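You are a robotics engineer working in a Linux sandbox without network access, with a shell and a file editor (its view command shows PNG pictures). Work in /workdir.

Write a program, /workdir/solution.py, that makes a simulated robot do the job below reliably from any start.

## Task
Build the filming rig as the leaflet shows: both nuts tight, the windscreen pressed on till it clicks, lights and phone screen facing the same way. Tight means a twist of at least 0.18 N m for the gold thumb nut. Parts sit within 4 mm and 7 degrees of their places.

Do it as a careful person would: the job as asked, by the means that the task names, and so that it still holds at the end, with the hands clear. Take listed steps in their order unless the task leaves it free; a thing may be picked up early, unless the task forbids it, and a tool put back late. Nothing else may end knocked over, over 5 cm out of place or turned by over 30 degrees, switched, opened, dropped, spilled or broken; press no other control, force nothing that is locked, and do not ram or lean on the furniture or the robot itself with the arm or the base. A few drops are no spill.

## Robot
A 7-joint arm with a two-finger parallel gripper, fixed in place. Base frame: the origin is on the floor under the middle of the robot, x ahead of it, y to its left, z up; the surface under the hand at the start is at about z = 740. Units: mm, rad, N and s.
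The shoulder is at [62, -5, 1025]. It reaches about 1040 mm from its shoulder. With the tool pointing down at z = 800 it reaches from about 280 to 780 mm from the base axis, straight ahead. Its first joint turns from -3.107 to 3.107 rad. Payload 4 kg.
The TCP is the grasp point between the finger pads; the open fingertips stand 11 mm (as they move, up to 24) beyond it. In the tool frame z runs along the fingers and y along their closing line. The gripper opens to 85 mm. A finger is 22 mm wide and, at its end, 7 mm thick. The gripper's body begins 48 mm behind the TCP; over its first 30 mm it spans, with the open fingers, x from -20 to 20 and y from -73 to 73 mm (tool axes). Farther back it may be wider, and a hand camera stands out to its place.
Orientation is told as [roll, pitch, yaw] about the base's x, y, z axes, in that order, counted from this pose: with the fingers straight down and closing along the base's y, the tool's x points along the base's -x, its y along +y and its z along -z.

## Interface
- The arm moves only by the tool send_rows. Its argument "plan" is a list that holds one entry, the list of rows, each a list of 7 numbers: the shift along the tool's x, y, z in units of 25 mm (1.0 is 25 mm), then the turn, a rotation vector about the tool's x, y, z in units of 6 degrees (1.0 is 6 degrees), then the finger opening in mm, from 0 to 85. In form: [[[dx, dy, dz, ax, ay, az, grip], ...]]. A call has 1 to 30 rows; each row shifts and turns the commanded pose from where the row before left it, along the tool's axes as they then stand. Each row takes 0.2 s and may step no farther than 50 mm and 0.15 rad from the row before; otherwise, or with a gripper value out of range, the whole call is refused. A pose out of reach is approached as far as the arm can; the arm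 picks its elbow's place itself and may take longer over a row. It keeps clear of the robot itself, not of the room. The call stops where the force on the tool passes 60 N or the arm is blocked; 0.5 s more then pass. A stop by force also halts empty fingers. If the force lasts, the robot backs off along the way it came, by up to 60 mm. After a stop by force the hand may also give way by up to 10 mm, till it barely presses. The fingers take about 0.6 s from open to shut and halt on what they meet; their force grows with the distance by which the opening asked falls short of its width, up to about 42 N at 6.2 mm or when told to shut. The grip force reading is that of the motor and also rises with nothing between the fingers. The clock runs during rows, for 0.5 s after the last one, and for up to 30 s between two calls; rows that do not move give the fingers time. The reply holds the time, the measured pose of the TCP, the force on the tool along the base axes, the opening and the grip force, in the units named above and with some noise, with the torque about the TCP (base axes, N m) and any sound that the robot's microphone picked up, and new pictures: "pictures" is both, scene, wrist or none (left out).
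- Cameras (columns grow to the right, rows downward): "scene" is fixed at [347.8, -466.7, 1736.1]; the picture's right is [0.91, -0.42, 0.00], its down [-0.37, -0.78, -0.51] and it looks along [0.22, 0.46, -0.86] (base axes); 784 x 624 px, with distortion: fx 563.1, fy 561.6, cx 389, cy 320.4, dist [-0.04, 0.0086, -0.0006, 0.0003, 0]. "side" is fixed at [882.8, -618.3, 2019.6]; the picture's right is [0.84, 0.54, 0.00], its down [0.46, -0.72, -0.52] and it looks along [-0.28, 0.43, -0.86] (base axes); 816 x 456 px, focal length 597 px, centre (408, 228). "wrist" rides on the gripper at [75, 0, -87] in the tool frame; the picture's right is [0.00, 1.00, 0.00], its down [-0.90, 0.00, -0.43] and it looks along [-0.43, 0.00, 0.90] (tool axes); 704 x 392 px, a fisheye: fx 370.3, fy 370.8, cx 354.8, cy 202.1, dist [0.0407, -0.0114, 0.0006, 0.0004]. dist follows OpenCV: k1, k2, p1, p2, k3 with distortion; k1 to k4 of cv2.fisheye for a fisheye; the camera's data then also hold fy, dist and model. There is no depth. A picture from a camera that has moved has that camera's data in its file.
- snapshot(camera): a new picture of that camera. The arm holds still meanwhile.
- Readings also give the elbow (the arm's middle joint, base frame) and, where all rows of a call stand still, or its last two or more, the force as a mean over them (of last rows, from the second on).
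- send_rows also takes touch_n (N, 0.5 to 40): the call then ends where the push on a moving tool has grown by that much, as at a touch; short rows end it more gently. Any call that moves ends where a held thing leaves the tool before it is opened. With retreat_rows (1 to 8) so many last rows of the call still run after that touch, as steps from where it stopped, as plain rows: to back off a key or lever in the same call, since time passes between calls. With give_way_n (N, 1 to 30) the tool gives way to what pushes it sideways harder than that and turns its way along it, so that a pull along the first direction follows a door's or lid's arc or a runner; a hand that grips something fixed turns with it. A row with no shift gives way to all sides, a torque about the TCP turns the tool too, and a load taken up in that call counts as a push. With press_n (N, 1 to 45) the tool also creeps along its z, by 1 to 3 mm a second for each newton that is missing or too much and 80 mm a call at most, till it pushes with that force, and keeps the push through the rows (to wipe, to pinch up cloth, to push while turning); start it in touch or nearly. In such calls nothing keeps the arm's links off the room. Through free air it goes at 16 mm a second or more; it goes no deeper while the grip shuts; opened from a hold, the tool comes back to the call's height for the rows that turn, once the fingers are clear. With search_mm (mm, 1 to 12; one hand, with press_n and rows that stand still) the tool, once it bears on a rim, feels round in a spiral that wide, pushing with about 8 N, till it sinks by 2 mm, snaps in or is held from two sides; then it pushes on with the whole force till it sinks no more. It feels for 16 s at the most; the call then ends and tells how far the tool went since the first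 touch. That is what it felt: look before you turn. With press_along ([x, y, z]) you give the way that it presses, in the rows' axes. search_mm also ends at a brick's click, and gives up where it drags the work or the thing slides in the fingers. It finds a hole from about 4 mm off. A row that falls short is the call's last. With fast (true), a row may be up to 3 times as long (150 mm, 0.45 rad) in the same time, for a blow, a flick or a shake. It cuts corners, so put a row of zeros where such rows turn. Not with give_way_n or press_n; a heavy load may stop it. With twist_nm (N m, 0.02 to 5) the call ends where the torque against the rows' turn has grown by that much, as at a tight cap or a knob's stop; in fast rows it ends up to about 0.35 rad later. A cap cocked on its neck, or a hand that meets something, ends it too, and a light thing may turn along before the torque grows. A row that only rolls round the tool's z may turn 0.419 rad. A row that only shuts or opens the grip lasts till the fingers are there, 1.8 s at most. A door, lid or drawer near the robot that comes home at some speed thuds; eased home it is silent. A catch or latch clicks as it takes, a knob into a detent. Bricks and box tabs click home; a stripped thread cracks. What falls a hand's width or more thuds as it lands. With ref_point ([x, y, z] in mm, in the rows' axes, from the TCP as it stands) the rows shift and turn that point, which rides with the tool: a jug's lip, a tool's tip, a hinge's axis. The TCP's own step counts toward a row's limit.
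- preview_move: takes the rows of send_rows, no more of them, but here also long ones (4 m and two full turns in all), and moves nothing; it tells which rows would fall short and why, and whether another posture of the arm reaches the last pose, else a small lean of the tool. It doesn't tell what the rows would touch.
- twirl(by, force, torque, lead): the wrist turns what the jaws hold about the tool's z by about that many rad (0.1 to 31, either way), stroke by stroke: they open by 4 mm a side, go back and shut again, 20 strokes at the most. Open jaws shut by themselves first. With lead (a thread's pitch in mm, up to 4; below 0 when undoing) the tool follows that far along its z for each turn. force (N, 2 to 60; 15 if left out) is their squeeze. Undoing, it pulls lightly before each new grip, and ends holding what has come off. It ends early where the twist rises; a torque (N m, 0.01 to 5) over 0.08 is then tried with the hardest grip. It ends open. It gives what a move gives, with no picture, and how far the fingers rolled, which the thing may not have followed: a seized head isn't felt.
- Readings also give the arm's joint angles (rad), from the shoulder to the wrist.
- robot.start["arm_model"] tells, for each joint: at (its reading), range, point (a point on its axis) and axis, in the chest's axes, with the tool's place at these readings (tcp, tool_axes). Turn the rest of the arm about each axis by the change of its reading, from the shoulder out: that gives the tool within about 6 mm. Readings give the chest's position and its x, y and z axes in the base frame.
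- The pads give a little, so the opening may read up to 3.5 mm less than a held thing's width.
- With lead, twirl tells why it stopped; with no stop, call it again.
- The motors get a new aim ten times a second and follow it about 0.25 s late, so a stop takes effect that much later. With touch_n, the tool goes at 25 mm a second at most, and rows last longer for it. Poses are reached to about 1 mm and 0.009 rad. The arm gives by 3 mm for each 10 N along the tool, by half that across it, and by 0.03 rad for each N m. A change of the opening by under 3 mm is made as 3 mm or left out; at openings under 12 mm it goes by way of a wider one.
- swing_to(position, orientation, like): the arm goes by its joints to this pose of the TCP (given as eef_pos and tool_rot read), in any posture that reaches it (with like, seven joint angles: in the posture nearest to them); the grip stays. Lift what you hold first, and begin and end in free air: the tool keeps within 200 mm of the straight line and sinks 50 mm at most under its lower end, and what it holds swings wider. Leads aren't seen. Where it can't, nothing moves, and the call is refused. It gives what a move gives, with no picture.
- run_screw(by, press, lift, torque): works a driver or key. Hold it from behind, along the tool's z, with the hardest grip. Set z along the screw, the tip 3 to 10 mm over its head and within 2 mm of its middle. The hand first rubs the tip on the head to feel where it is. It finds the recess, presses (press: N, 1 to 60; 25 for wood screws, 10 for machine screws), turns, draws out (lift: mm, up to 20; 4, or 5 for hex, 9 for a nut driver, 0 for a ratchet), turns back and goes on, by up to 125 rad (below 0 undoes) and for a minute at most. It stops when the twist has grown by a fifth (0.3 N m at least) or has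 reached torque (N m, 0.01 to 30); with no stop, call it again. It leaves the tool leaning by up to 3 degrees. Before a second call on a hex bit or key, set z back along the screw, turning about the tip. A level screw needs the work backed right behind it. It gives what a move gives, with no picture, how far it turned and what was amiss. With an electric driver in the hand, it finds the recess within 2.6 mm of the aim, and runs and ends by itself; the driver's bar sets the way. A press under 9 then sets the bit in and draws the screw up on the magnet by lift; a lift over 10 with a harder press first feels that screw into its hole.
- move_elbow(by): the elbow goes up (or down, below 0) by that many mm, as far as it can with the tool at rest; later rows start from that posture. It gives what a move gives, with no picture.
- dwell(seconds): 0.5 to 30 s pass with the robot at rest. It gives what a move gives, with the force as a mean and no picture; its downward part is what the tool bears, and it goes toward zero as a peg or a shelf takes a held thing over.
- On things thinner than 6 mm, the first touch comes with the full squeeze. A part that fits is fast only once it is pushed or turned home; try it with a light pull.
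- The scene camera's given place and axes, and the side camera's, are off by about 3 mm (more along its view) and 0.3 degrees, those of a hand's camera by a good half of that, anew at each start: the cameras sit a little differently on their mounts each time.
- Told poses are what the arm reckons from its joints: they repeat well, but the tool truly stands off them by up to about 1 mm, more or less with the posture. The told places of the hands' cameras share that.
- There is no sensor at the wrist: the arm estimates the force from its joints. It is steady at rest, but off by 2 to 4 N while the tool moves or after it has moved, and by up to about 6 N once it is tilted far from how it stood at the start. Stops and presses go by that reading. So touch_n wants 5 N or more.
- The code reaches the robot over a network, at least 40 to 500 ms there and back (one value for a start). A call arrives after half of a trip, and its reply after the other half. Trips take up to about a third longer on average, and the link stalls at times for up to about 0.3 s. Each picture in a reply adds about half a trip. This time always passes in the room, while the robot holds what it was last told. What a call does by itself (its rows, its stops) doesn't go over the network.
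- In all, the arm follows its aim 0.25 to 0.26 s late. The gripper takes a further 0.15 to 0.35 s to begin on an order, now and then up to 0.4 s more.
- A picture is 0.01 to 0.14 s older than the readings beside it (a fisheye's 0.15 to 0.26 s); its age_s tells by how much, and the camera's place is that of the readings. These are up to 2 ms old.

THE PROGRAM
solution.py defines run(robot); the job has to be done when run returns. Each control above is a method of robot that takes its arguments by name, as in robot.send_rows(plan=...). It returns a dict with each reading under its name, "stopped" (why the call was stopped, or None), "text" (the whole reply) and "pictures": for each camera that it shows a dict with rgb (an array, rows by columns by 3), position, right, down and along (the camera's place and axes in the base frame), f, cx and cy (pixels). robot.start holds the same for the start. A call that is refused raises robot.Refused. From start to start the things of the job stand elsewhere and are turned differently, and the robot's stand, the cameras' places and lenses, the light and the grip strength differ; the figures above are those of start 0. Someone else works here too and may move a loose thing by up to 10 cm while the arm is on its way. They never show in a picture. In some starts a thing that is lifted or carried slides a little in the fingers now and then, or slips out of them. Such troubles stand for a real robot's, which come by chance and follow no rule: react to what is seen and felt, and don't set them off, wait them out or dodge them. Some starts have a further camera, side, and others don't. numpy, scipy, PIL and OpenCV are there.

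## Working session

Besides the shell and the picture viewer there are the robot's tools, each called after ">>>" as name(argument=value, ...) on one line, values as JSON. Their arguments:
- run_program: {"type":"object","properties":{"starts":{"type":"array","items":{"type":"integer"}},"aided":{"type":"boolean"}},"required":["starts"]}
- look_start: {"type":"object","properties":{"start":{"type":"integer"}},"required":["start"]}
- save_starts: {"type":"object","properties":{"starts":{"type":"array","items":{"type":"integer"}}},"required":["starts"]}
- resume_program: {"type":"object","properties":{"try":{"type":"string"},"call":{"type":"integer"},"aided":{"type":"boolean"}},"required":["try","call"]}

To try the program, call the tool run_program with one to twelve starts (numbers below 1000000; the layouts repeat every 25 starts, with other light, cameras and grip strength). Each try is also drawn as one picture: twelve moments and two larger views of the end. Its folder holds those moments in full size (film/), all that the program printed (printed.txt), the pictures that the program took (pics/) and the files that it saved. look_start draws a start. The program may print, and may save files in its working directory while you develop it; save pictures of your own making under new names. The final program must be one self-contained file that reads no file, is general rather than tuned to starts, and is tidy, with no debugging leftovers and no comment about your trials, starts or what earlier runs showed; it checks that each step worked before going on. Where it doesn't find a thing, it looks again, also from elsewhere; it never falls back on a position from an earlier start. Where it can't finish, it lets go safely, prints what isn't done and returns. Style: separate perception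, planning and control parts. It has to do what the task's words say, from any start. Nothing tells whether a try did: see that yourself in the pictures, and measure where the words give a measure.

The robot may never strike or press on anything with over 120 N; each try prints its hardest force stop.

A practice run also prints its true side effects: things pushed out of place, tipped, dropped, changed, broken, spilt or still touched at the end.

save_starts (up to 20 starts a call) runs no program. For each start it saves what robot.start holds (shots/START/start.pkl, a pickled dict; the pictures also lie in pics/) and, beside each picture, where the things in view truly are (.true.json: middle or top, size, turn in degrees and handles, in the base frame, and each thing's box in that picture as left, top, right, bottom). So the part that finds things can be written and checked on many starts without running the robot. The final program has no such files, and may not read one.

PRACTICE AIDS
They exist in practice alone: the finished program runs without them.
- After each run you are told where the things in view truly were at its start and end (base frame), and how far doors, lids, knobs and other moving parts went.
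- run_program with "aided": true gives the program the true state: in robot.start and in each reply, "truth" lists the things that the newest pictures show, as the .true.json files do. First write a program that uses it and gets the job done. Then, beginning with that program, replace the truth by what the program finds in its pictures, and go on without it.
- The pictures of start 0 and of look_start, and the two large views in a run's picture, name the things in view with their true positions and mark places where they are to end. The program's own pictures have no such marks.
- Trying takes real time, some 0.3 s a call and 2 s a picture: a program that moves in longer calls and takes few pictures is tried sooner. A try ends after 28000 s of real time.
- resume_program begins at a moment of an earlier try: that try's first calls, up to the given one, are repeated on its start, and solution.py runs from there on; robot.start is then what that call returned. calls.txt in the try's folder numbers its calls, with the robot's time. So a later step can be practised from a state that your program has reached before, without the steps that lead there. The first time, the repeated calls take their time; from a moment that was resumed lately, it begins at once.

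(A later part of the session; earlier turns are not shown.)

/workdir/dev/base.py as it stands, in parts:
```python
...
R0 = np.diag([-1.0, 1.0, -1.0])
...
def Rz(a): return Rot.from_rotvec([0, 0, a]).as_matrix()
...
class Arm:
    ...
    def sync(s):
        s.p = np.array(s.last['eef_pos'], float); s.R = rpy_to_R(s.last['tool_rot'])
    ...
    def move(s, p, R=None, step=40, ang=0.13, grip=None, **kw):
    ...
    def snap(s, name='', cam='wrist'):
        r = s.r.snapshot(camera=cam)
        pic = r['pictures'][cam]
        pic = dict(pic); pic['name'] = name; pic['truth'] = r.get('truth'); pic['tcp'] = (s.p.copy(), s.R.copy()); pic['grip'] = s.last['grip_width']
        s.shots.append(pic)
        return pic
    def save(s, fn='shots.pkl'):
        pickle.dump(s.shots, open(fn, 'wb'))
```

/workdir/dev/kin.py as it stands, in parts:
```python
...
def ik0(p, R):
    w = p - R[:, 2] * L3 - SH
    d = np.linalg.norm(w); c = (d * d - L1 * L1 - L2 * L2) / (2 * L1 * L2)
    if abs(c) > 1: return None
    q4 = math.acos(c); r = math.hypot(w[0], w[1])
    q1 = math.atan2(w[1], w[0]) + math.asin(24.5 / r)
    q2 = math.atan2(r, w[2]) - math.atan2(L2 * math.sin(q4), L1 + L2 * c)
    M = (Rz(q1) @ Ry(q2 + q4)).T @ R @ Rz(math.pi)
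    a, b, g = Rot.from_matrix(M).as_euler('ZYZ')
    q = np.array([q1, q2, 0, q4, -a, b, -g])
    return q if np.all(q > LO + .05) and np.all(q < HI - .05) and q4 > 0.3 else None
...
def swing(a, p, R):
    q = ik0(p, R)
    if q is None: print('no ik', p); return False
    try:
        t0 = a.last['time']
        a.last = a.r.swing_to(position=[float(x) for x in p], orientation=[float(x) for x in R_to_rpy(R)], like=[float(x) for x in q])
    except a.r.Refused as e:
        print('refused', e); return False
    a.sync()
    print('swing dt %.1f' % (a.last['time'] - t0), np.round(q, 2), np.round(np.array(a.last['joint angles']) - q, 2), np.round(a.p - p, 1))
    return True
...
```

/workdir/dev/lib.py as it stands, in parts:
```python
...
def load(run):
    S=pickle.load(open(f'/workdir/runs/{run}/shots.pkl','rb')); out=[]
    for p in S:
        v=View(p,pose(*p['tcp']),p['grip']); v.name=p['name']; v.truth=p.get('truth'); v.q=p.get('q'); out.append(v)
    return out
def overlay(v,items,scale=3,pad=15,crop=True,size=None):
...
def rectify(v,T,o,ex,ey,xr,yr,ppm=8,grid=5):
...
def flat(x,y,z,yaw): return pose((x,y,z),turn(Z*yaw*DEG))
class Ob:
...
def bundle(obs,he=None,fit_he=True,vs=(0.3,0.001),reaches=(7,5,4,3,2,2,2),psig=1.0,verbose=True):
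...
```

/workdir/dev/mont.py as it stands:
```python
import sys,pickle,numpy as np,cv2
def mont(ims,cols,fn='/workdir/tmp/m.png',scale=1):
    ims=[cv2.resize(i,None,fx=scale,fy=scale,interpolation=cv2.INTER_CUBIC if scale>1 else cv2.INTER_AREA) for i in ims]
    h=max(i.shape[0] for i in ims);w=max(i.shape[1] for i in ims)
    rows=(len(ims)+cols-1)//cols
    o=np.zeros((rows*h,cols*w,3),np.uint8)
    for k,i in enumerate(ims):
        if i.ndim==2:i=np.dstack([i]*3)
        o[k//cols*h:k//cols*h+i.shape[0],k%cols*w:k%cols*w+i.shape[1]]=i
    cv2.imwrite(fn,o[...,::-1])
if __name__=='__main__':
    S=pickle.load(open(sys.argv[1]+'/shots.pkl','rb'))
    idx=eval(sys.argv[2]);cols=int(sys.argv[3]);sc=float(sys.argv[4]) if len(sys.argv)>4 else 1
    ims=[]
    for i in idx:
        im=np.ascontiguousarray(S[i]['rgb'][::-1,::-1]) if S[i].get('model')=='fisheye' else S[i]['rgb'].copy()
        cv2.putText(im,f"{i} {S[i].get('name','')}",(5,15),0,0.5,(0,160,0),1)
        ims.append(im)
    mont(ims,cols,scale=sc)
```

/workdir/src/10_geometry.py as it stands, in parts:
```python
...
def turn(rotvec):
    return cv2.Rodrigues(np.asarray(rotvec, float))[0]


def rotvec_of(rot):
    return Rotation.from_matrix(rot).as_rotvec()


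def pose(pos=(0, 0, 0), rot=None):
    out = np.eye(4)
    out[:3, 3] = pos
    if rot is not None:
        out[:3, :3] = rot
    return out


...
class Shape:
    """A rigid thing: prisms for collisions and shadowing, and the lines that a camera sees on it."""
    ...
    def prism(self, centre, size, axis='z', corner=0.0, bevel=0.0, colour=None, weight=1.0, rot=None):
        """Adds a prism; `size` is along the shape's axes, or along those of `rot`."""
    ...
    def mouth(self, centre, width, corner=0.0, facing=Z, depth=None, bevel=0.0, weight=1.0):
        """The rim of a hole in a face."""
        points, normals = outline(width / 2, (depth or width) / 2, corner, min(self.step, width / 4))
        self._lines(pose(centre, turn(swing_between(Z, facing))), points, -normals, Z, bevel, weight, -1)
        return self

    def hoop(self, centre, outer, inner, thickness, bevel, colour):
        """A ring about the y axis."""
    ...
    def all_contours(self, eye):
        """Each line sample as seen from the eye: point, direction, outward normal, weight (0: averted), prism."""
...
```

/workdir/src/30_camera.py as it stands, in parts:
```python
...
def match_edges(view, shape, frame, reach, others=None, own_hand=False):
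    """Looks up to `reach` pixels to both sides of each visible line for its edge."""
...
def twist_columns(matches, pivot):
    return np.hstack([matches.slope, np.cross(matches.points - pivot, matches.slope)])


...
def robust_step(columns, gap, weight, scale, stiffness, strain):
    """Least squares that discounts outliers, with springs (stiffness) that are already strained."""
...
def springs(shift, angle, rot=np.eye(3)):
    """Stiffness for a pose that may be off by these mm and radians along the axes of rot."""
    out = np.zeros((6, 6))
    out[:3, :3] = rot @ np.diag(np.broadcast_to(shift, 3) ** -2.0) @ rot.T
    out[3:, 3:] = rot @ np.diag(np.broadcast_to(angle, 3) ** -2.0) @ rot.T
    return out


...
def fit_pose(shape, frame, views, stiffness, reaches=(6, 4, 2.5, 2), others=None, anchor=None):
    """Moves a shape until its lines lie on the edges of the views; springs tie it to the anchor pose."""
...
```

View /workdir/tmp/m.png

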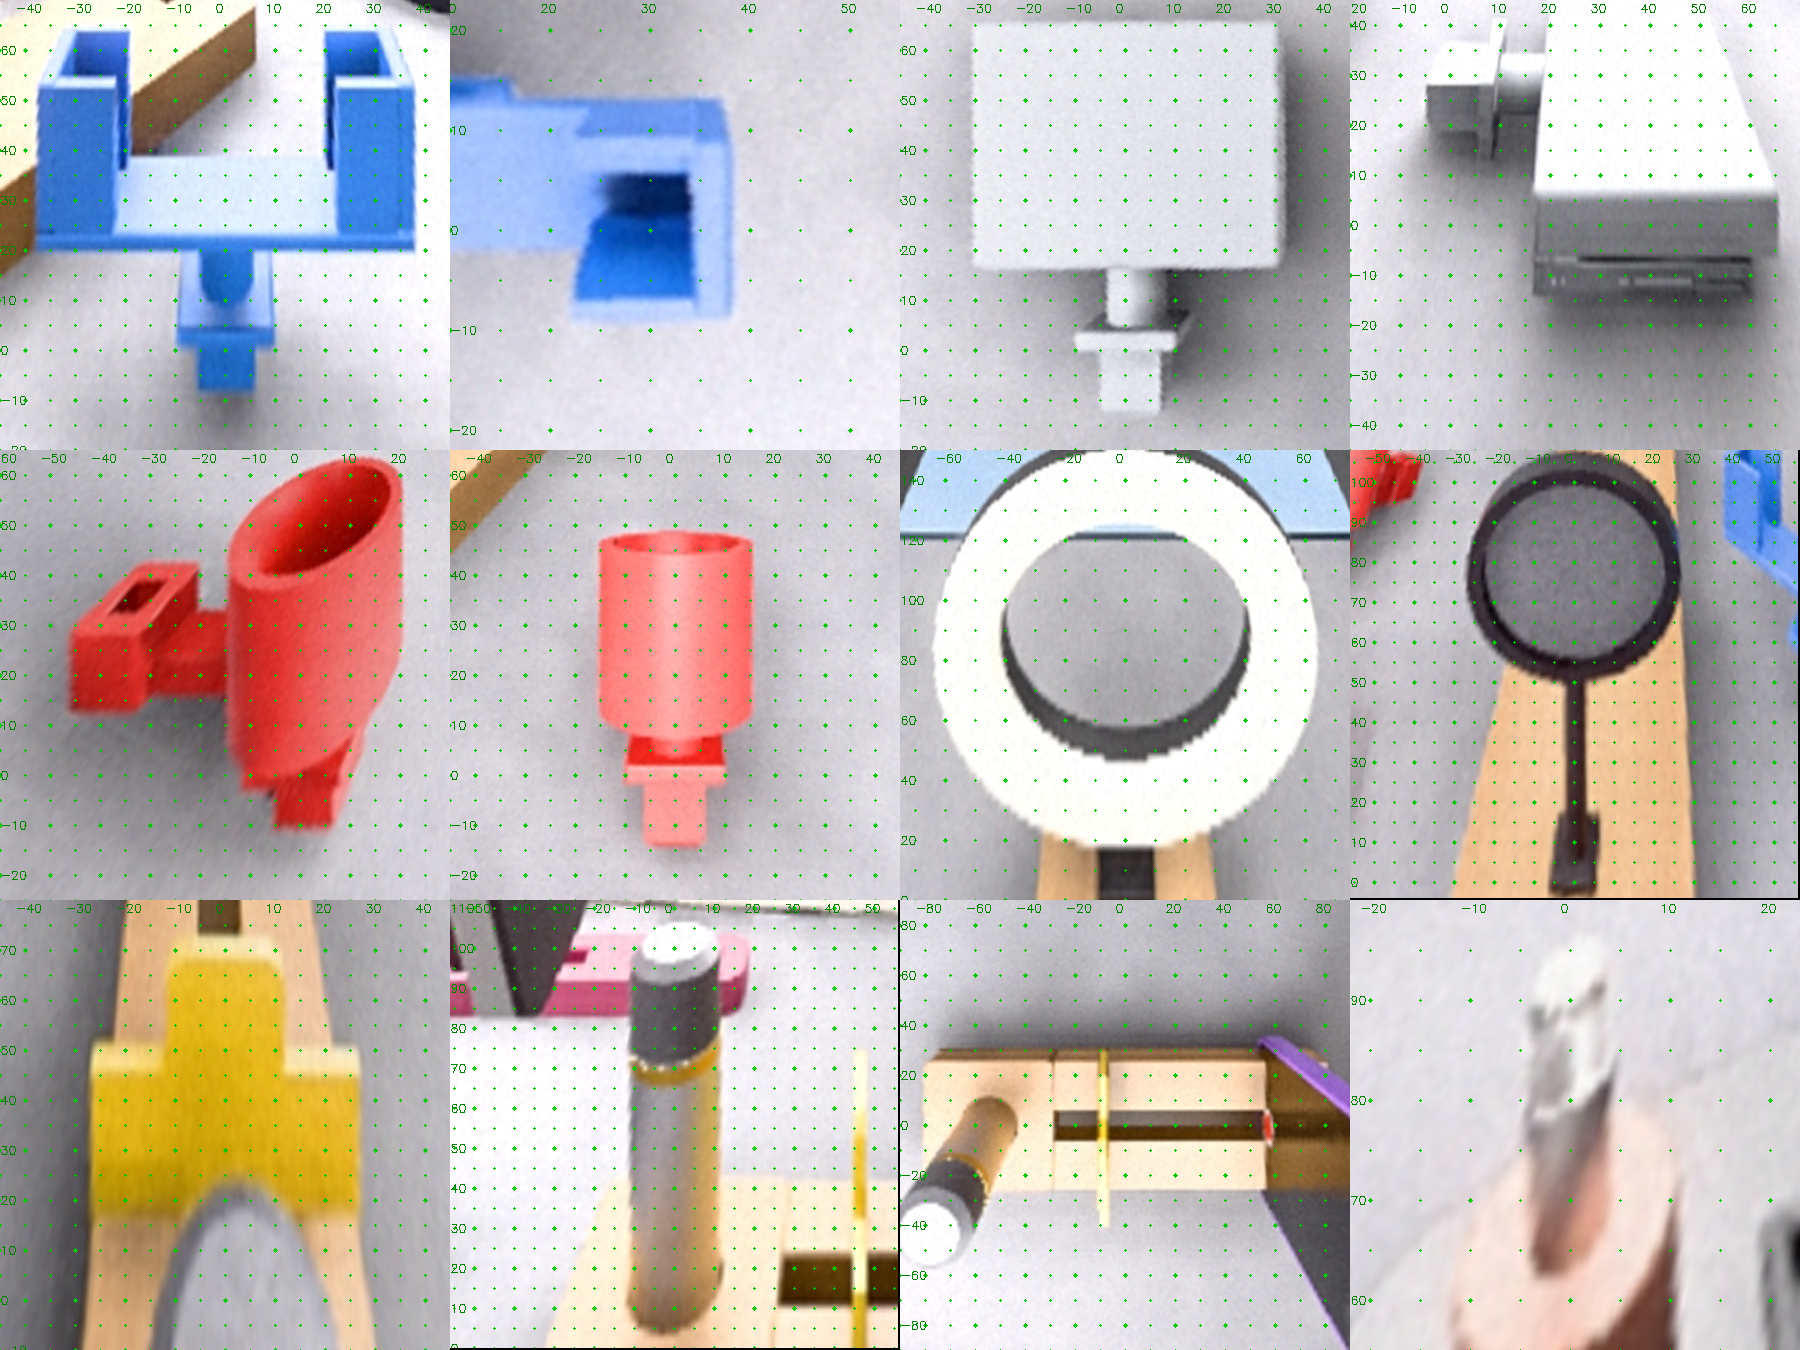

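```bash
cd /workdir && cat >> dev/models.py <<'E'
def pegged(s,top,pw,pl,cw,ch,nd):
    return s.box(pw,pw,(-pl,0),bevel=.5).box(cw,cw,(0,ch),bevel=.5).rod(nd,(ch,top))
def m_cradle(W=77,D=18,z0=18,z1=21,z2=53,ew=3.5,lx=22.5,lt=2.5,lt2=2.5,pw=11.5,pl=14,cw=20,ch=3,nd=11):
    s=pegged(Shape(3),z0,pw,pl,cw,ch,nd).box(W,D,(z0,z1),bevel=.3)
    for k in (1,-1):
        s.box((k*W/2,k*(W/2-ew)),D,(z1,z2),bevel=.3)
        s.box((k*lx,k*(W/2-ew)),(D/2-lt,D/2),(z1,z2),bevel=.3).box((k*lx,k*(W/2-ew)),(-D/2+lt2,-D/2),(z1,z2),bevel=.3)
    return s
def m_fill(W=62,yb=7,yf=-7,z0=17,z1=66,y2=-14.5,z2=61,W2=62,pw=11.5,pl=14,cw=20,ch=3,nd=11):
    s=pegged(Shape(3),z0,pw,pl,cw,ch,nd).box(W,(yf,yb),(z0,z1),bevel=1)
    return s.box(W2,(y2,yf),(z0,z2),weight=.5)
def m_mount(D=32,d=25,z0=11,z1=47,aw=10,a0=13,a1=21,sy=-40,sw=16,s0=11,s1=27,hw=6.5,pw=11.5,pl=14,cw=20,ch=3,nd=11):
    s=pegged(Shape(2.5),z0,pw,pl,cw,ch,nd).rod(D,(z0,z1),bevel=.3).mouth((0,0,z1),d,d/2)
    return s.box(aw,(sy+sw/2,-14),(a0,a1),bevel=.3).box(sw,(sy-sw/2,sy+sw/2),(s0,s1),bevel=.3).mouth((0,sy,s1),hw)
def m_ring(D=130,d=84,t=18,cy=0,cz=81,bev=4,pw=11.5,pl=14,cw=20,ch=3,nd=11):
    s=Shape(4).box(cw,cw,(0,ch),bevel=.5).rod(nd,(ch,17))
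    return s.hoop(np.array([0,cy,cz]),D,d,t,bev,None)
def m_pop(D=54,d=45,t=6,cz=76,sd=5,cw=12,ch=2,bev=1):
    s=Shape(3).box(cw,cw,(0,ch),bevel=.3).rod(sd,(ch,cz-D/2)).prism((0,0,cz),(D,t,D),'y',D/2,bev)
    return s.mouth((0,t/2,cz),d,d/2,Y,weight=.5).mouth((0,-t/2,cz),d,d/2,-Y,weight=.5)
def m_phone(W=68,t=9,H=136,cr=8,bev=1,sw=63,sh=128,sc=4,sz=68):
    return Shape(4).box(W,t,(0,H),axis='y',corner=cr,bevel=bev).mouth((0,-t/2,sz),sw,sc,-Y,depth=sh)
def m_filter(W=54,t=3,H=45,tw=24,H2=68,cr=4):
    return Shape(3).box(W,t,(0,H),axis='y',corner=1).box(tw,t,(30,H2),axis='y',corner=cr)
def m_mic(D=22,H=102,bev=3,D2=21,z=72):
    return Shape(3).rod(D,(0,z)).rod(D2,(z-5,H),bevel=bev)
def m_slot(L=162,W=52,H=24): return Shape(5).box(L,W,(0,H),bevel=.5)
E
cat > tmp/b3.py <<'E'
exec(open('/workdir/dev/lib.py').read());exec(open('/workdir/dev/models.py').read())
A=load('004_start2');B=load('005_start2')
he=np.array([1.31,0.03,2.17,-.0005,.0007,.0005])
Tc=flat(514.3,-98,754,137)
Tf=flat(432.5,-22,751,-158)@pose((0,0,0),turn(X*90*DEG))@pose((0,3.5,-25.5))
Tm=flat(713.2,-150,760,-19)@pose((0,0,0),turn(X*32*DEG))@pose((0,16,-15.5))
fr=springs(3,.05)
obs=[Ob(m_bar,flat(700,116,740,-94),B[16:22]+A[14:18],'hw hd cr',b=118,hw=12,hd=8.3,bev=0),Ob(m_batt,flat(407,218,740,-14),B[22:26],'cr bev L W H',bev=3),
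 Ob(m_pegblock,flat(596,-180,740,-90),B[29:31]+B[0:7],'a b c hw cr',a=-50,b=8,c=70,bev=0,hw=12),Ob(m_nut,flat(437,-127.5,740,0),A[12:14]+A[6:7],'*'),
 Ob(m_base,flat(559.3,144,740,-83),A[14:18]+B[26:29],'*',pd=20,ph=65,cr=20),
 Ob(m_cradle,Tc,A[0:4]+A[13:14],'*',fr),Ob(m_fill,Tf,A[4:8]+A[12:14],'*',fr),Ob(m_mount,Tm,A[8:12]+[B[2],B[3],B[5]],'*',fr),
 Ob(m_ring,flat(596,-315,762,180),B[0:4]+B[29:31],'D d t cy cz bev cw ch',springs((1,1,.1),.02)),Ob(m_pop,flat(596,-45,762,180),B[4:7]+A[14:16],'*',springs((1,1,.1),.02)),
 Ob(m_phone,flat(583.5,441,746,-4),B[7:11],'cr bev sw sh sc sz W t',springs((2,2,.3),.02)),Ob(m_filter,flat(579.5,371,746,-4),B[7:14],'H tw cr t W',springs((2,2,.3),.02)),
 Ob(m_mic,flat(576.5,325,746,-4),B[11:14]+[B[9]]+A[14:16],'*',springs((2,2,.1),.02)),Ob(m_wind,flat(575.5,503,740,0),[B[8],B[9],B[14],B[15]],'*'),Ob(m_slot,flat(579.5,380,740,86),B[8:14],'*')]
he=bundle(obs,he,reaches=(5,4,4,3,3,2,2,2))
for o in obs[2:]:
    if o.fn in(m_ring,m_pop): print(o.fn.__name__,(inv(obs[2].T)@o.T)[:3,3])
    if o.fn in(m_phone,m_filter,m_mic): print(o.fn.__name__,(inv(obs[-1].T)@o.T)[:3,3])
mont([overlay(obs[i].views[j],[(obs[i].shape,obs[i].T)],size=440) for i,j in [(4,6),(5,3),(5,2),(6,1),(7,1),(8,2),(9,1),(10,3),(12,0),(13,2),(3,1),(1,1)]],4)
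E
python3 tmp/b3.py
```

```text
he [ 1.24 -0.31  2.41] [-0.09  0.07  0.02] sig [0.1  0.12 0.13] [0.03 0.02 0.02] view rms [0.1  0.12 0.14 0.02 0.01 0.02]
m_bar [699.91 115.82 739.72] [  0.58  -0.02 -93.95] score [0.9  0.92 0.95 0.92 0.88 0.82 0.95 0.88 0.93 0.92]
     hw=11.85, hd=8.23, cr=8.36
m_batt [406.93 217.95 740.17] [ -0.02   0.03 -13.72] score [0.94 0.94 0.94 0.96]
     cr=4.54, bev=4.21?, L=90.22, W=46.27, H=24.07?
m_pegblock [ 596.11 -180.02  739.66] [  0.22   0.02 -90.07] score [0.85 0.75 0.74 0.86 0.88 0.78 0.91 0.78 0.94]
     a=-49.85, b=8.11, c=70.08, hw=12.37, cr=5.01?
m_nut [ 437.13 -127.43  740.09] [ 0.01 -0.01 -0.  ] score [0.71 0.83 0.88]
     D=28.15, H=15.14?, bev=1.77?
m_base [559.79 144.16 740.96] [ -0.16  -0.02 -83.45] score [0.69 0.67 0.72 0.74 0.75 0.74 0.73]
     L=200.20, W=109.90, H=12.71, cr=20.45, px=70.05, pd=19.69, ph=64.34, sd=7.66, sh=89.53, bx=44.87, by=23.10, bt=4.29, bh=2.73, bg=16.09
m_cradle [514.27 -98.14 754.85] [ -0.08  -0.06 137.26] score [0.64 0.67 0.62 0.62 0.7 ]
     W=76.77, D=18.08, z0=18.35, z1=18.48, z2=51.76, ew=4.02, lx=22.62, lt=3.95, lt2=1.86, pw=12.08, pl=13.74?, cw=19.89, ch=3.73, nd=11.59
m_fill [441.47 -45.41 751.52] [  89.61    0.3  -158.29] score [0.75 0.72 0.69 0.71 0.73 0.76]
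     W=61.43, yb=8.39, yf=-4.59, z0=15.99, z1=65.54, y2=-11.65, z2=59.75?, W2=62.38, pw=12.38, pl=14.13, cw=19.66, ch=3.92, nd=12.05
m_mount [ 720.35 -129.69  754.68] [ 31.94  -0.02 -18.87] score [0.76 0.74 0.87 0.8  0.72 0.74 0.73]
     D=31.95, d=26.49, z0=11.61, z1=45.94, aw=9.82, a0=12.22?, a1=19.53?, sy=-39.86, sw=14.93, s0=12.25?, s1=27.66, hw=6.34, pw=12.21, pl=14.16?, cw=19.64, ch=3.99, nd=11.10?
m_ring [ 595.77 -315.06  762.  ] [ -0.02  -0.14 179.95] score [0.93 0.94 0.89 0.92 0.94 0.96]
     D=129.65, d=85.98, t=18.40, cy=-0.25, cz=80.88, bev=4.29?, cw=19.82, ch=0.96?
m_pop [596.12 -45.18 762.02] [   0.03   -0.15 -179.99] score [0.87 0.89 0.84 0.87 0.87]
     D=53.65, d=45.82, t=6.09, cz=75.73, sd=5.29, cw=11.68, ch=0.73?, bev=0.22
m_phone [584.17 441.13 746.08] [ 0.03  0.05 -3.9 ] score [0.79 0.77 0.82 0.72]
     cr=9.10?, bev=2.00?, sw=62.43, sh=127.28?, sc=5.87?, sz=67.92, W=68.11, t=9.25
m_filter [579.08 371.4  745.76] [ 0.03  0.19 -4.01] score [0.62 0.79 0.45 0.61 0.9  0.73 0.55]
     H=44.93, tw=23.45, cr=5.14?, t=2.92, W=53.86
m_mic [575.92 325.67 746.02] [-0.    0.19 -4.  ] score [0.74 0.67 0.57 0.7  0.73 0.76]
     D=21.55, H=101.60?, bev=3.45?, D2=21.59, z=74.21
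m_wind [575.12 502.76 739.44] [ 0.01  0.   -0.  ] score [0.81 0.94 0.91 0.98]
     D=39.66, H=38.67?, bev=4.92?
m_slot [579.92 380.16 740.08] [ 0.05  0.09 86.07] score [0.82 0.7  0.72 0.81 0.74 0.54]
     L=161.72, W=51.97, H=23.65
m_ring [135.03  -0.09  22.39]
m_pop [-134.84   -0.07   22.32]
m_phone [61.11 -0.06  6.09]
m_filter [-8.8   0.24  5.66]
m_mic [-54.64   0.27   5.86]
```

View /workdir/tmp/m.png

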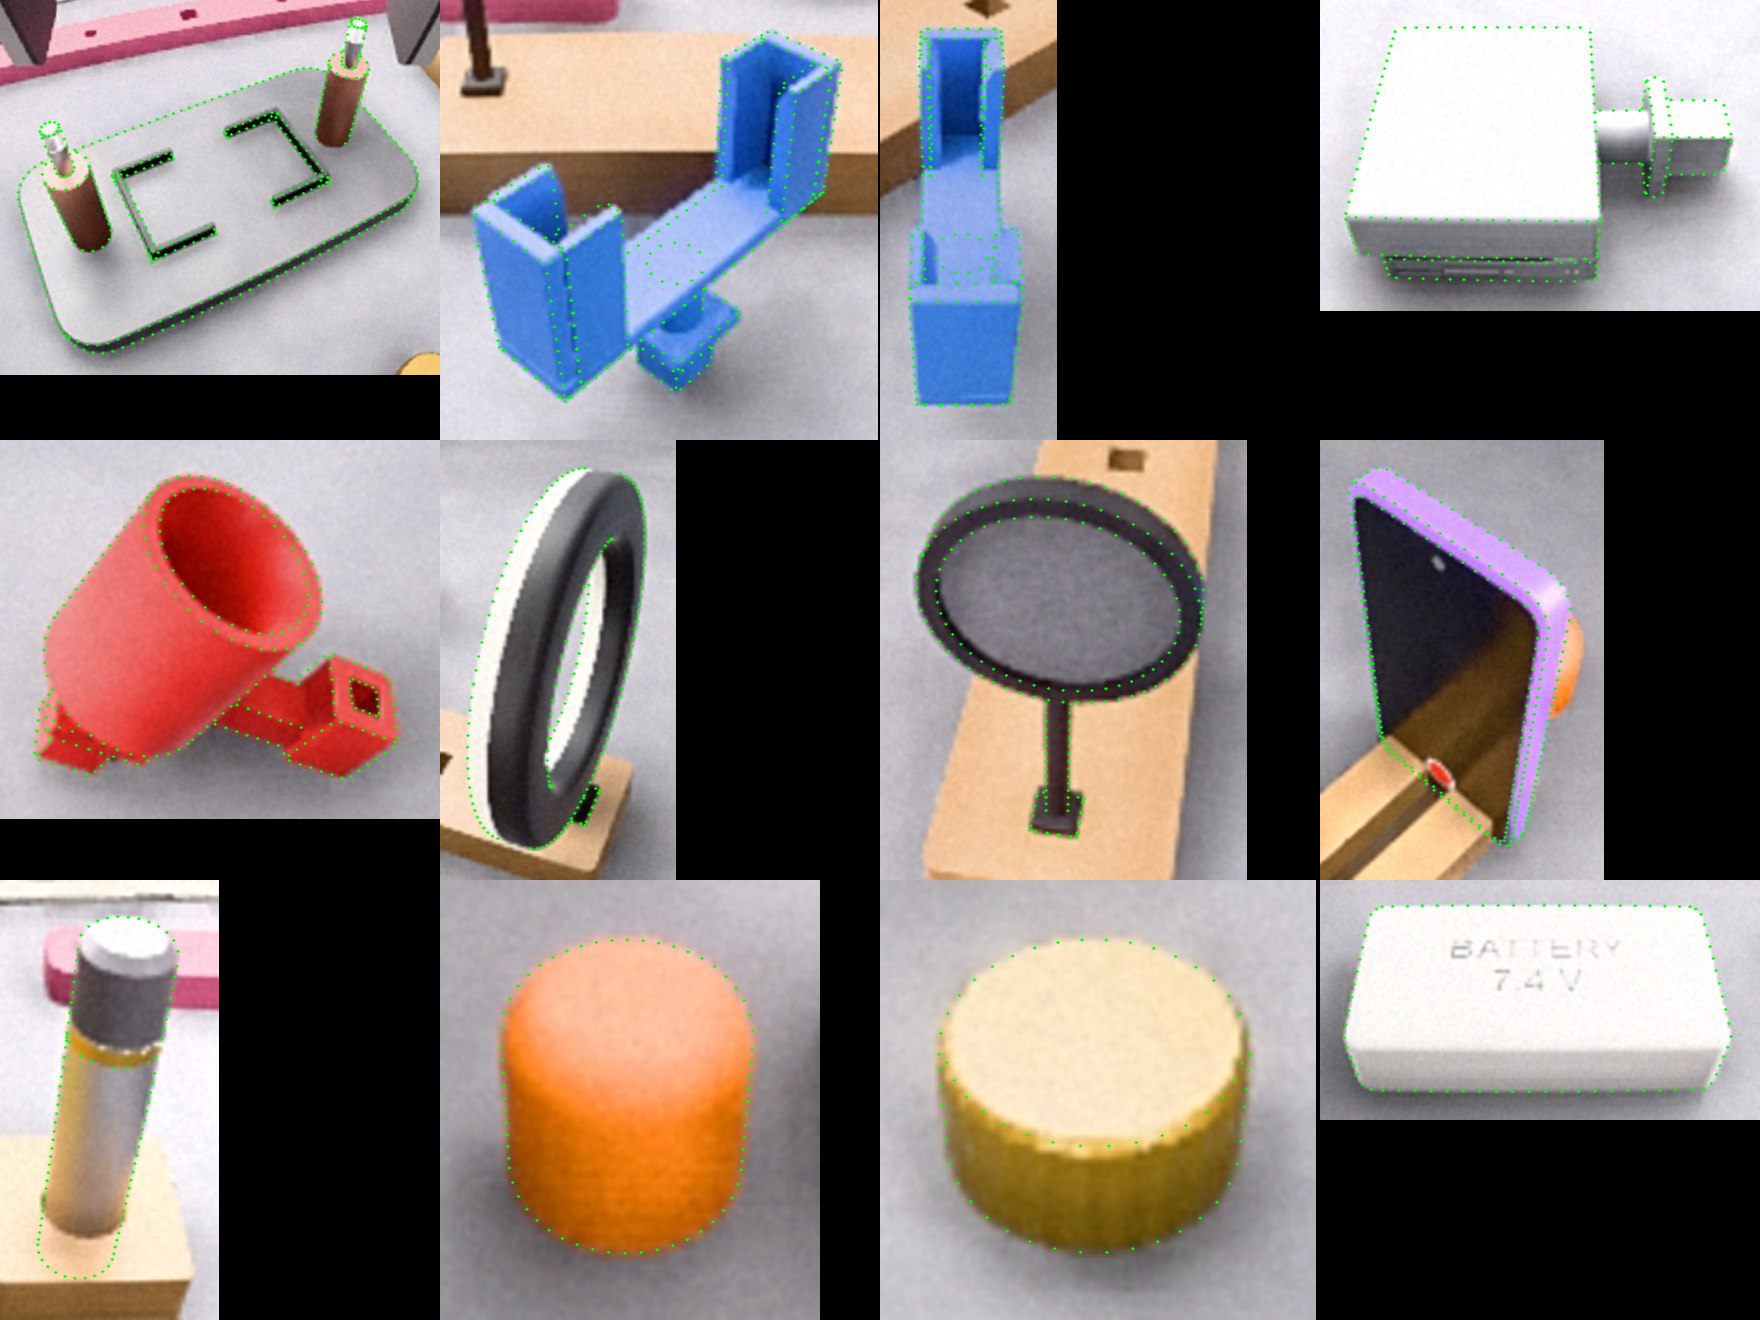

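```bash
cd /workdir && sed -i "s/q1 = math.atan2(w\[1\], w\[0\]) + math.asin(24.5 \/ r)/q1 = math.atan2(w[1], w[0])/; s/^    print('swing dt/    if 0: print('swing dt/" dev/kin.py && python3 -c "
import pickle
d=pickle.load(open('shots/9/start.pkl','rb'));w=d['pictures']['side'];print(w['position'],w['along'],w['down'],w['f'])" && cat > dev/e4.py <<'E'
def grip(a, g):
    a.grip = g
    a.last = a.r.send_rows(plan=[[[0, 0, 0, 0, 0, 0, g]] * 3]); a.sync()
    print('grip', g, a.last['grip_width'], a.last['grip_force'], a.last['ft_force'])
def run(robot):
    a = Arm(robot)
    s = robot.start['pictures']['side']
    al = s['along']; az = math.atan2(al[1], al[0])
    p = s['position'] + (al + 0.12 * s['down']) * 520
    print(p, az)
    swing(a, np.array([p[0], p[1], 1030]), Rz(az + math.pi / 2) @ R0)
    for k, g in ((1, 85), (1.5, 85), (2, 85), (2, 45), (2, 5)):
        a.move(p, Rz(az + k * math.pi / 2) @ R0); grip(a, g); a.snap('hand', 'side')
    a.move([p[0], p[1], 1030]); 
    swing(a, np.array([400, -330, 1030]), Rz(2.2) @ R0)
    a.move([400, -330, 850])
    for g in (85, 78, 70, 60, 50, 40, 30, 20, 12, 6, 0, 20, 50, 85):
        grip(a, g); a.last = robot.dwell(seconds=0.5); a.sync(); a.snap('g%d' % g)
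    a.save()
E
cat dev/base.py dev/kin.py dev/e4.py > solution.py
```

```text
[  65.  -630.2 1170.5] [ 0.5498  0.7619 -0.3423] [-0.2003 -0.2776 -0.9396] 626.4
```

>>> run_program(starts=[9], aided=true)

```text
start 9: the program ran to its end; ended at 75 s after 61 calls; force stops 0; side effects: none; picture: runs/006_start9/film.png
truly, at the start (base frame, mm): filming rig base middle [559.0, 145.0, 786.0], turned -93.0 degrees; white battery pack middle [672.0, 376.0, 752.0], turned -108.0 degrees; pink rig bar middle [426.0, 225.0, 748.0], turned -102.0 degrees; stand ring light middle [599.0, -306.0, 827.0], turned 178.0 degrees; blue phone cradle middle [370.0, -143.0, 773.0], turned 37.0 degrees; grey fill light middle [710.0, -84.0, 751.0], turned 80.0 degrees; red microphone mount middle [667.0, 46.0, 760.0], turned -3.0 degrees; black pop shield middle [609.0, -36.0, 806.0], turned 178.0 degrees; purple phone middle [550.0, 563.0, 814.0], turned 11.0 degrees; yellow light filter middle [564.0, 495.0, 780.0], turned 11.0 degrees; silver pencil microphone middle [573.0, 450.0, 797.0], turned 11.0 degrees; gold thumb nut middle [720.0, 62.0, 747.0], turned -77.0 degrees; gold thumb nut middle [454.0, -49.0, 747.0], turned 33.0 degrees; orange windscreen middle [451.0, 529.0, 760.0], turned 80.0 degrees; peg block middle [604.0, -171.0, 751.0], turned -92.0 degrees
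truly, at the end (base frame, mm): filming rig base middle [559.0, 145.0, 786.0], turned -93.0 degrees; white battery pack middle [672.0, 376.0, 752.0], turned -108.0 degrees; pink rig bar middle [426.0, 225.0, 748.0], turned -102.0 degrees; stand ring light middle [599.0, -306.0, 827.0], turned 178.0 degrees; blue phone cradle middle [370.0, -143.0, 773.0], turned 37.0 degrees; grey fill light middle [710.0, -84.0, 751.0], turned 80.0 degrees; red microphone mount middle [667.0, 46.0, 760.0], turned -3.0 degrees; black pop shield middle [609.0, -36.0, 806.0], turned 178.0 degrees; purple phone middle [550.0, 563.0, 814.0], turned 11.0 degrees; yellow light filter middle [564.0, 495.0, 780.0], turned 11.0 degrees; silver pencil microphone middle [573.0, 450.0, 797.0], turned 11.0 degrees; gold thumb nut middle [720.0, 62.0, 747.0], turned -77.0 degrees; gold thumb nut middle [454.0, -49.0, 747.0], turned 33.0 degrees; orange windscreen middle [451.0, 529.0, 760.0], turned 80.0 degrees; peg block middle [604.0, -171.0, 751.0], turned -92.0 degrees; white cube charger middle [505.0, -585.0, 758.0], turned -75.0 degrees
[ 338.39728 -251.33424  933.87296] 0.9457091467179781
grip 85 85.1 0.1 [0.0, -1.0, 2.1]
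grip 85 85.1 0.0 [0.5, -0.2, 1.7]
grip 85 85.1 0.0 [0.9, 0.4, 1.2]
grip 45 45.1 0.1 [1.2, 1.0, 0.7]
grip 5 4.5 0.1 [1.6, 0.3, 0.6]
grip 85 85.1 0.1 [-2.0, 0.7, 1.3]
grip 78 78.4 0.0 [-1.9, 0.7, 1.2]
grip 70 70.4 0.1 [-1.9, 0.7, 1.2]
grip 60 60.5 0.2 [-2.0, 0.7, 1.2]
grip 50 50.4 0.2 [-2.0, 0.6, 1.2]
grip 40 40.3 0.1 [-1.9, 0.7, 1.2]
grip 30 30.4 0.1 [-2.0, 0.6, 1.2]
grip 20 20.3 0.0 [-1.9, 0.6, 1.2]
grip 12 12.5 0.1 [-2.0, 0.6, 1.2]
grip 6 6.7 0.1 [-2.0, 0.5, 1.2]
grip 0 0.0 36.1 [-2.0, 0.6, 1.2]
grip 20 20.0 0.0 [-2.0, 0.5, 1.2]
grip 50 49.9 0.1 [-1.9, 0.6, 1.2]
grip 85 84.8 0.0 [-1.9, 0.6, 1.2]
```

```bash
cd /workdir && cat > tmp/b4.py <<'E'
exec(open('/workdir/dev/lib.py').read());exec(open('/workdir/dev/models.py').read())
A=load('006_start9')
ims=[rectify(A[0],A[0].tool,(0,0,0),X,-Z,(-130,130),(-30,260),2.8,10),rectify(A[2],A[2].tool,(0,0,0),Y,-Z,(-100,100),(-30,260),2.8,10),rectify(A[4],A[4].tool,(0,0,0),Y,-Z,(-90,90),(-30,260),2.8,10)]
top=np.hstack(ims)
bot=np.hstack([cv2.resize(A[i].rgb[::-1,::-1][:190,150:550],None,fx=1.49,fy=1.49,interpolation=cv2.INTER_CUBIC) for i in (5,10,15)])
o=np.zeros((top.shape[0]+bot.shape[0],max(top.shape[1],bot.shape[1]),3),np.uint8);o[:top.shape[0],:top.shape[1]]=top;o[top.shape[0]:,:bot.shape[1]]=bot
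mont([o],1)
E
python3 tmp/b4.py
```

```text
(no output)
```

View /workdir/tmp/m.png

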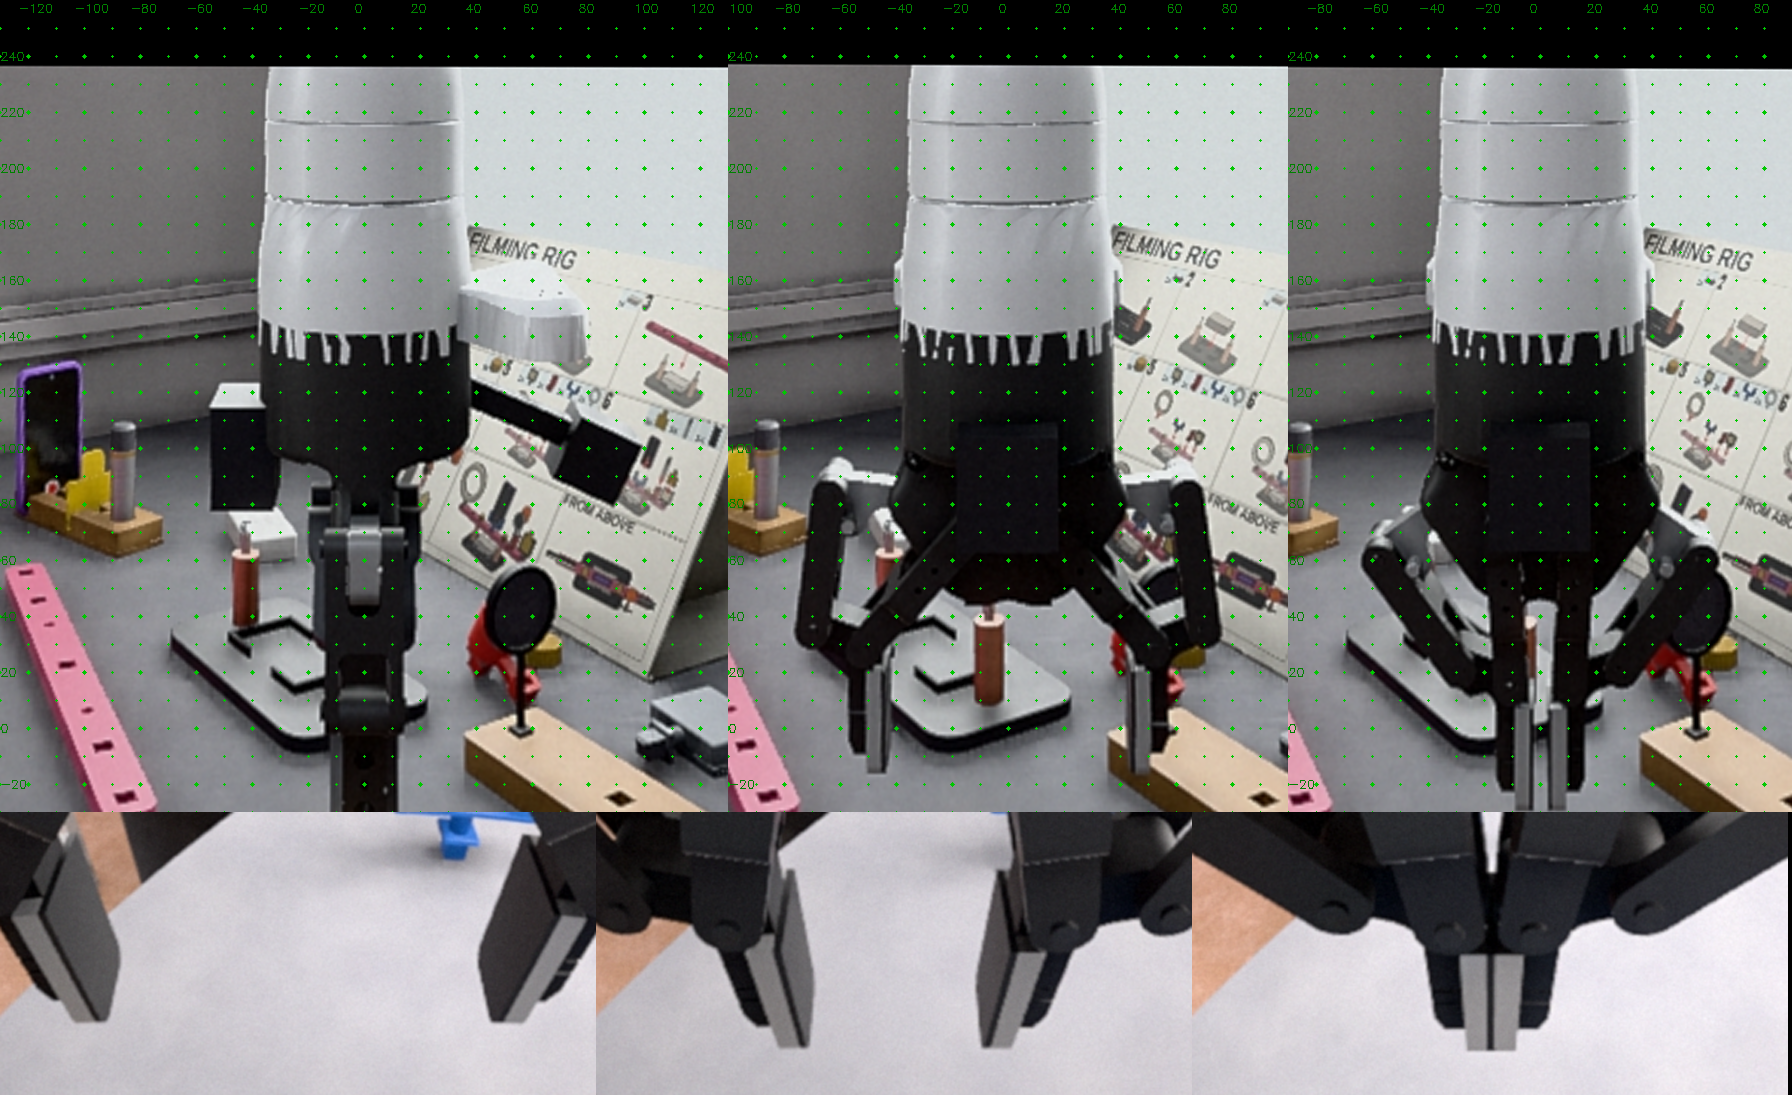

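```bash
cd /workdir && cat > tmp/b5.py <<'E'
exec(open('/workdir/dev/lib.py').read());exec(open('/workdir/dev/models.py').read())
C=load('006_start9')[5:];A=load('004_start2');B=load('005_start2')
def tw(T): return np.r_[T[:3,3],rotvec_of(T[:3,:3])*1000]
print('cam noise',np.std([tw(inv(C[0].told)@v.told) for v in C],0),'tool noise',np.std([tw(inv(C[0].tool)@v.tool) for v in C],0))
def mean_mount(V):
    M=[inv(v.tool)@v.told for v in V]; d=np.array([tw(inv(M[0])@m) for m in M]);print('mount sd',d.std(0));d=d.mean(0);return M[0]@pose(d[:3],turn(d[3:]/1000))
M2=mean_mount(B);M9=mean_mount(C)
he=np.array([1.24,-0.31,2.41,-.09*DEG,.07*DEG,.02*DEG]);M2=M2@pose(he[:3],turn(he[3:]));print(M2[:3,3])
def pads(w,t0=-32.1,L=57.15,c=5,e=0,sil=1,th=7.5,ln=37.5,hw=11,x0=0,y0=0,tl=0):
    s=Shape(2.5);t=t0+math.sqrt(L*L-(w/2-c)**2)-(L-57.15)
    for k in (1,-1):
        s.box((x0-hw,x0+hw),(y0+k*(w/2+e+sil),y0+k*(w/2+e+th)),(t-ln,t)).box((x0-hw,x0+hw),(y0+k*(w/2+e),y0+k*(w/2+e+sil)),(t-ln,t),weight=.3)
        s.box(15,(k*(w/2+7.6),k*(w/2+14)),(t-45,t-7),weight=0).box(39,(k*(w/2+2),k*(w/2+34)),(t-90,t-38),weight=0)
    return s
P=dict(t0=-32.1,L=57.15,c=5,e=0,sil=1,th=7.5,ln=37.5,hw=11,x0=0,y0=0);keys=['t0','L','c','e','sil','th','ln','hw','x0','y0']
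sets=[(B[16:31],M2,springs(.1,.0005)),(C,M9,springs(2,.004))]
mounts=[M2,M9];d=[np.zeros(6),np.zeros(6)]
for reach in (8,6,5,4,3,2,2,2,2):
    n=12+len(keys);K=np.eye(n)*.3;st=np.zeros(n);Cc=[];G=[];W=[]
    for si,(V,M,S) in enumerate(sets):
        K[6*si:6*si+6,6*si:6*si+6]=S;st[6*si:6*si+6]=d[si]
        for v in V:
            v.frame=M@pose(d[si][:3],turn(d[si][3:]));sh=pads(v.opening,**P);m=match_edges(v,sh,np.eye(4),reach,own_hand=True);v.sh=sh
            c=np.zeros((len(m.gap),n));cc=-twist_columns(m,v.eye);Rc=v.frame[:3,:3];c[:,6*si:6*si+6]=np.hstack([cc[:,:3]@Rc,cc[:,3:]@Rc])
            p0=sh.all_contours(v.eye)[0]
            for j,k in enumerate(keys):
                p1=pads(v.opening,**{**P,k:P[k]+1e-4}).all_contours(v.eye)[0]
                if len(p1)==len(p0) and reach<6:c[:,12+j]=((p1-p0)[m.number]/1e-4*m.slope).sum(1)
            Cc.append(c);G.append(m.gap);W.append(m.weight*m.trust);v.sc=(m.weight*m.trust*np.exp(-.5*(m.gap/.8)**2)).sum()/m.weight.sum()
    step,N=robust_step(np.vstack(Cc),np.concatenate(G),np.concatenate(W),.4*reach,K,st)
    d[0]+=step[:6];d[1]+=step[6:12]
    for j,k in enumerate(keys):P[k]+=step[12+j]
print({k:round(float(v),2) for k,v in P.items()},d[0]*[1,1,1,57,57,57],d[1]*[1,1,1,57,57,57],C[0].eye,np.array([v.sc for v in C]))
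for v in C+B[16:31:2]:
    v.tool=None;f=fit_pose(v.sh,np.eye(4),[v],springs(3,1e-5),(3,2,2));print(v.opening,f.frame[:3,3],end='; ')
mont([overlay(v,[(v.sh,np.eye(4))],size=800) for v in (C[0],B[22],C[4],C[6])],2)
E
python3 tmp/b5.py
```

```text
cam noise [0.   0.   0.   0.01 0.02 0.  ] tool noise [0. 0. 0. 0. 0. 0.]
mount sd [0.52 0.41 0.33 0.9  0.78 0.71]
mount sd [0.   0.   0.   0.01 0.02 0.  ]
[ 74.34   1.51 -85.32]
{'t0': -32.59, 'L': 54.02, 'c': 6.82, 'e': 0.06, 'sil': 1.44, 'th': 6.62, 'ln': 37.33, 'hw': 10.96, 'x0': 0.06, 'y0': 0.41} [-0.   -0.    0.    0.01  0.   -0.01] [ 0.82  0.88 -1.17  0.23  0.17 -0.03] [ 74.03   0.69 -89.08] [0.81 0.86 0.86 0.85 0.87 0.85 0.88 0.85 0.79 0.75 0.1  0.85 0.86 0.84]
85.1 [ 0.12  0.01 -0.1 ]; 78.4 [-0.06  0.01  0.09]; 70.4 [-0.06  0.01  0.01]; 60.5 [-0.16 -0.    0.09]; 50.4 [-0.05 -0.   -0.04]; 40.3 [ 0.13  0.   -0.25]; 30.4 [-0.   -0.    0.02]; 20.3 [ 0.21 -0.   -0.12]; 12.5 [-0.4  -0.01  0.76]; 6.7 [ 0.5  -0.01 -0.18]; 0.0 [-2.95 -0.62  1.83]; 20.0 [-0.13 -0.    0.24]; 49.9 [ 0.02 -0.   -0.14]; 84.8 [0.05 0.02 0.05]; 85.3 [ 0.01  0.   -0.  ]; 85.3 [-0.01 -0.    0.01]; 85.3 [ 0.01 -0.    0.03]; 85.3 [-0.02 -0.01  0.  ]; 85.3 [ 0.01 -0.   -0.02]; 85.3 [-0.03  0.    0.01]; 85.3 [ 0.    0.01 -0.  ]; 85.3 [-0.01  0.01  0.01]; 
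```

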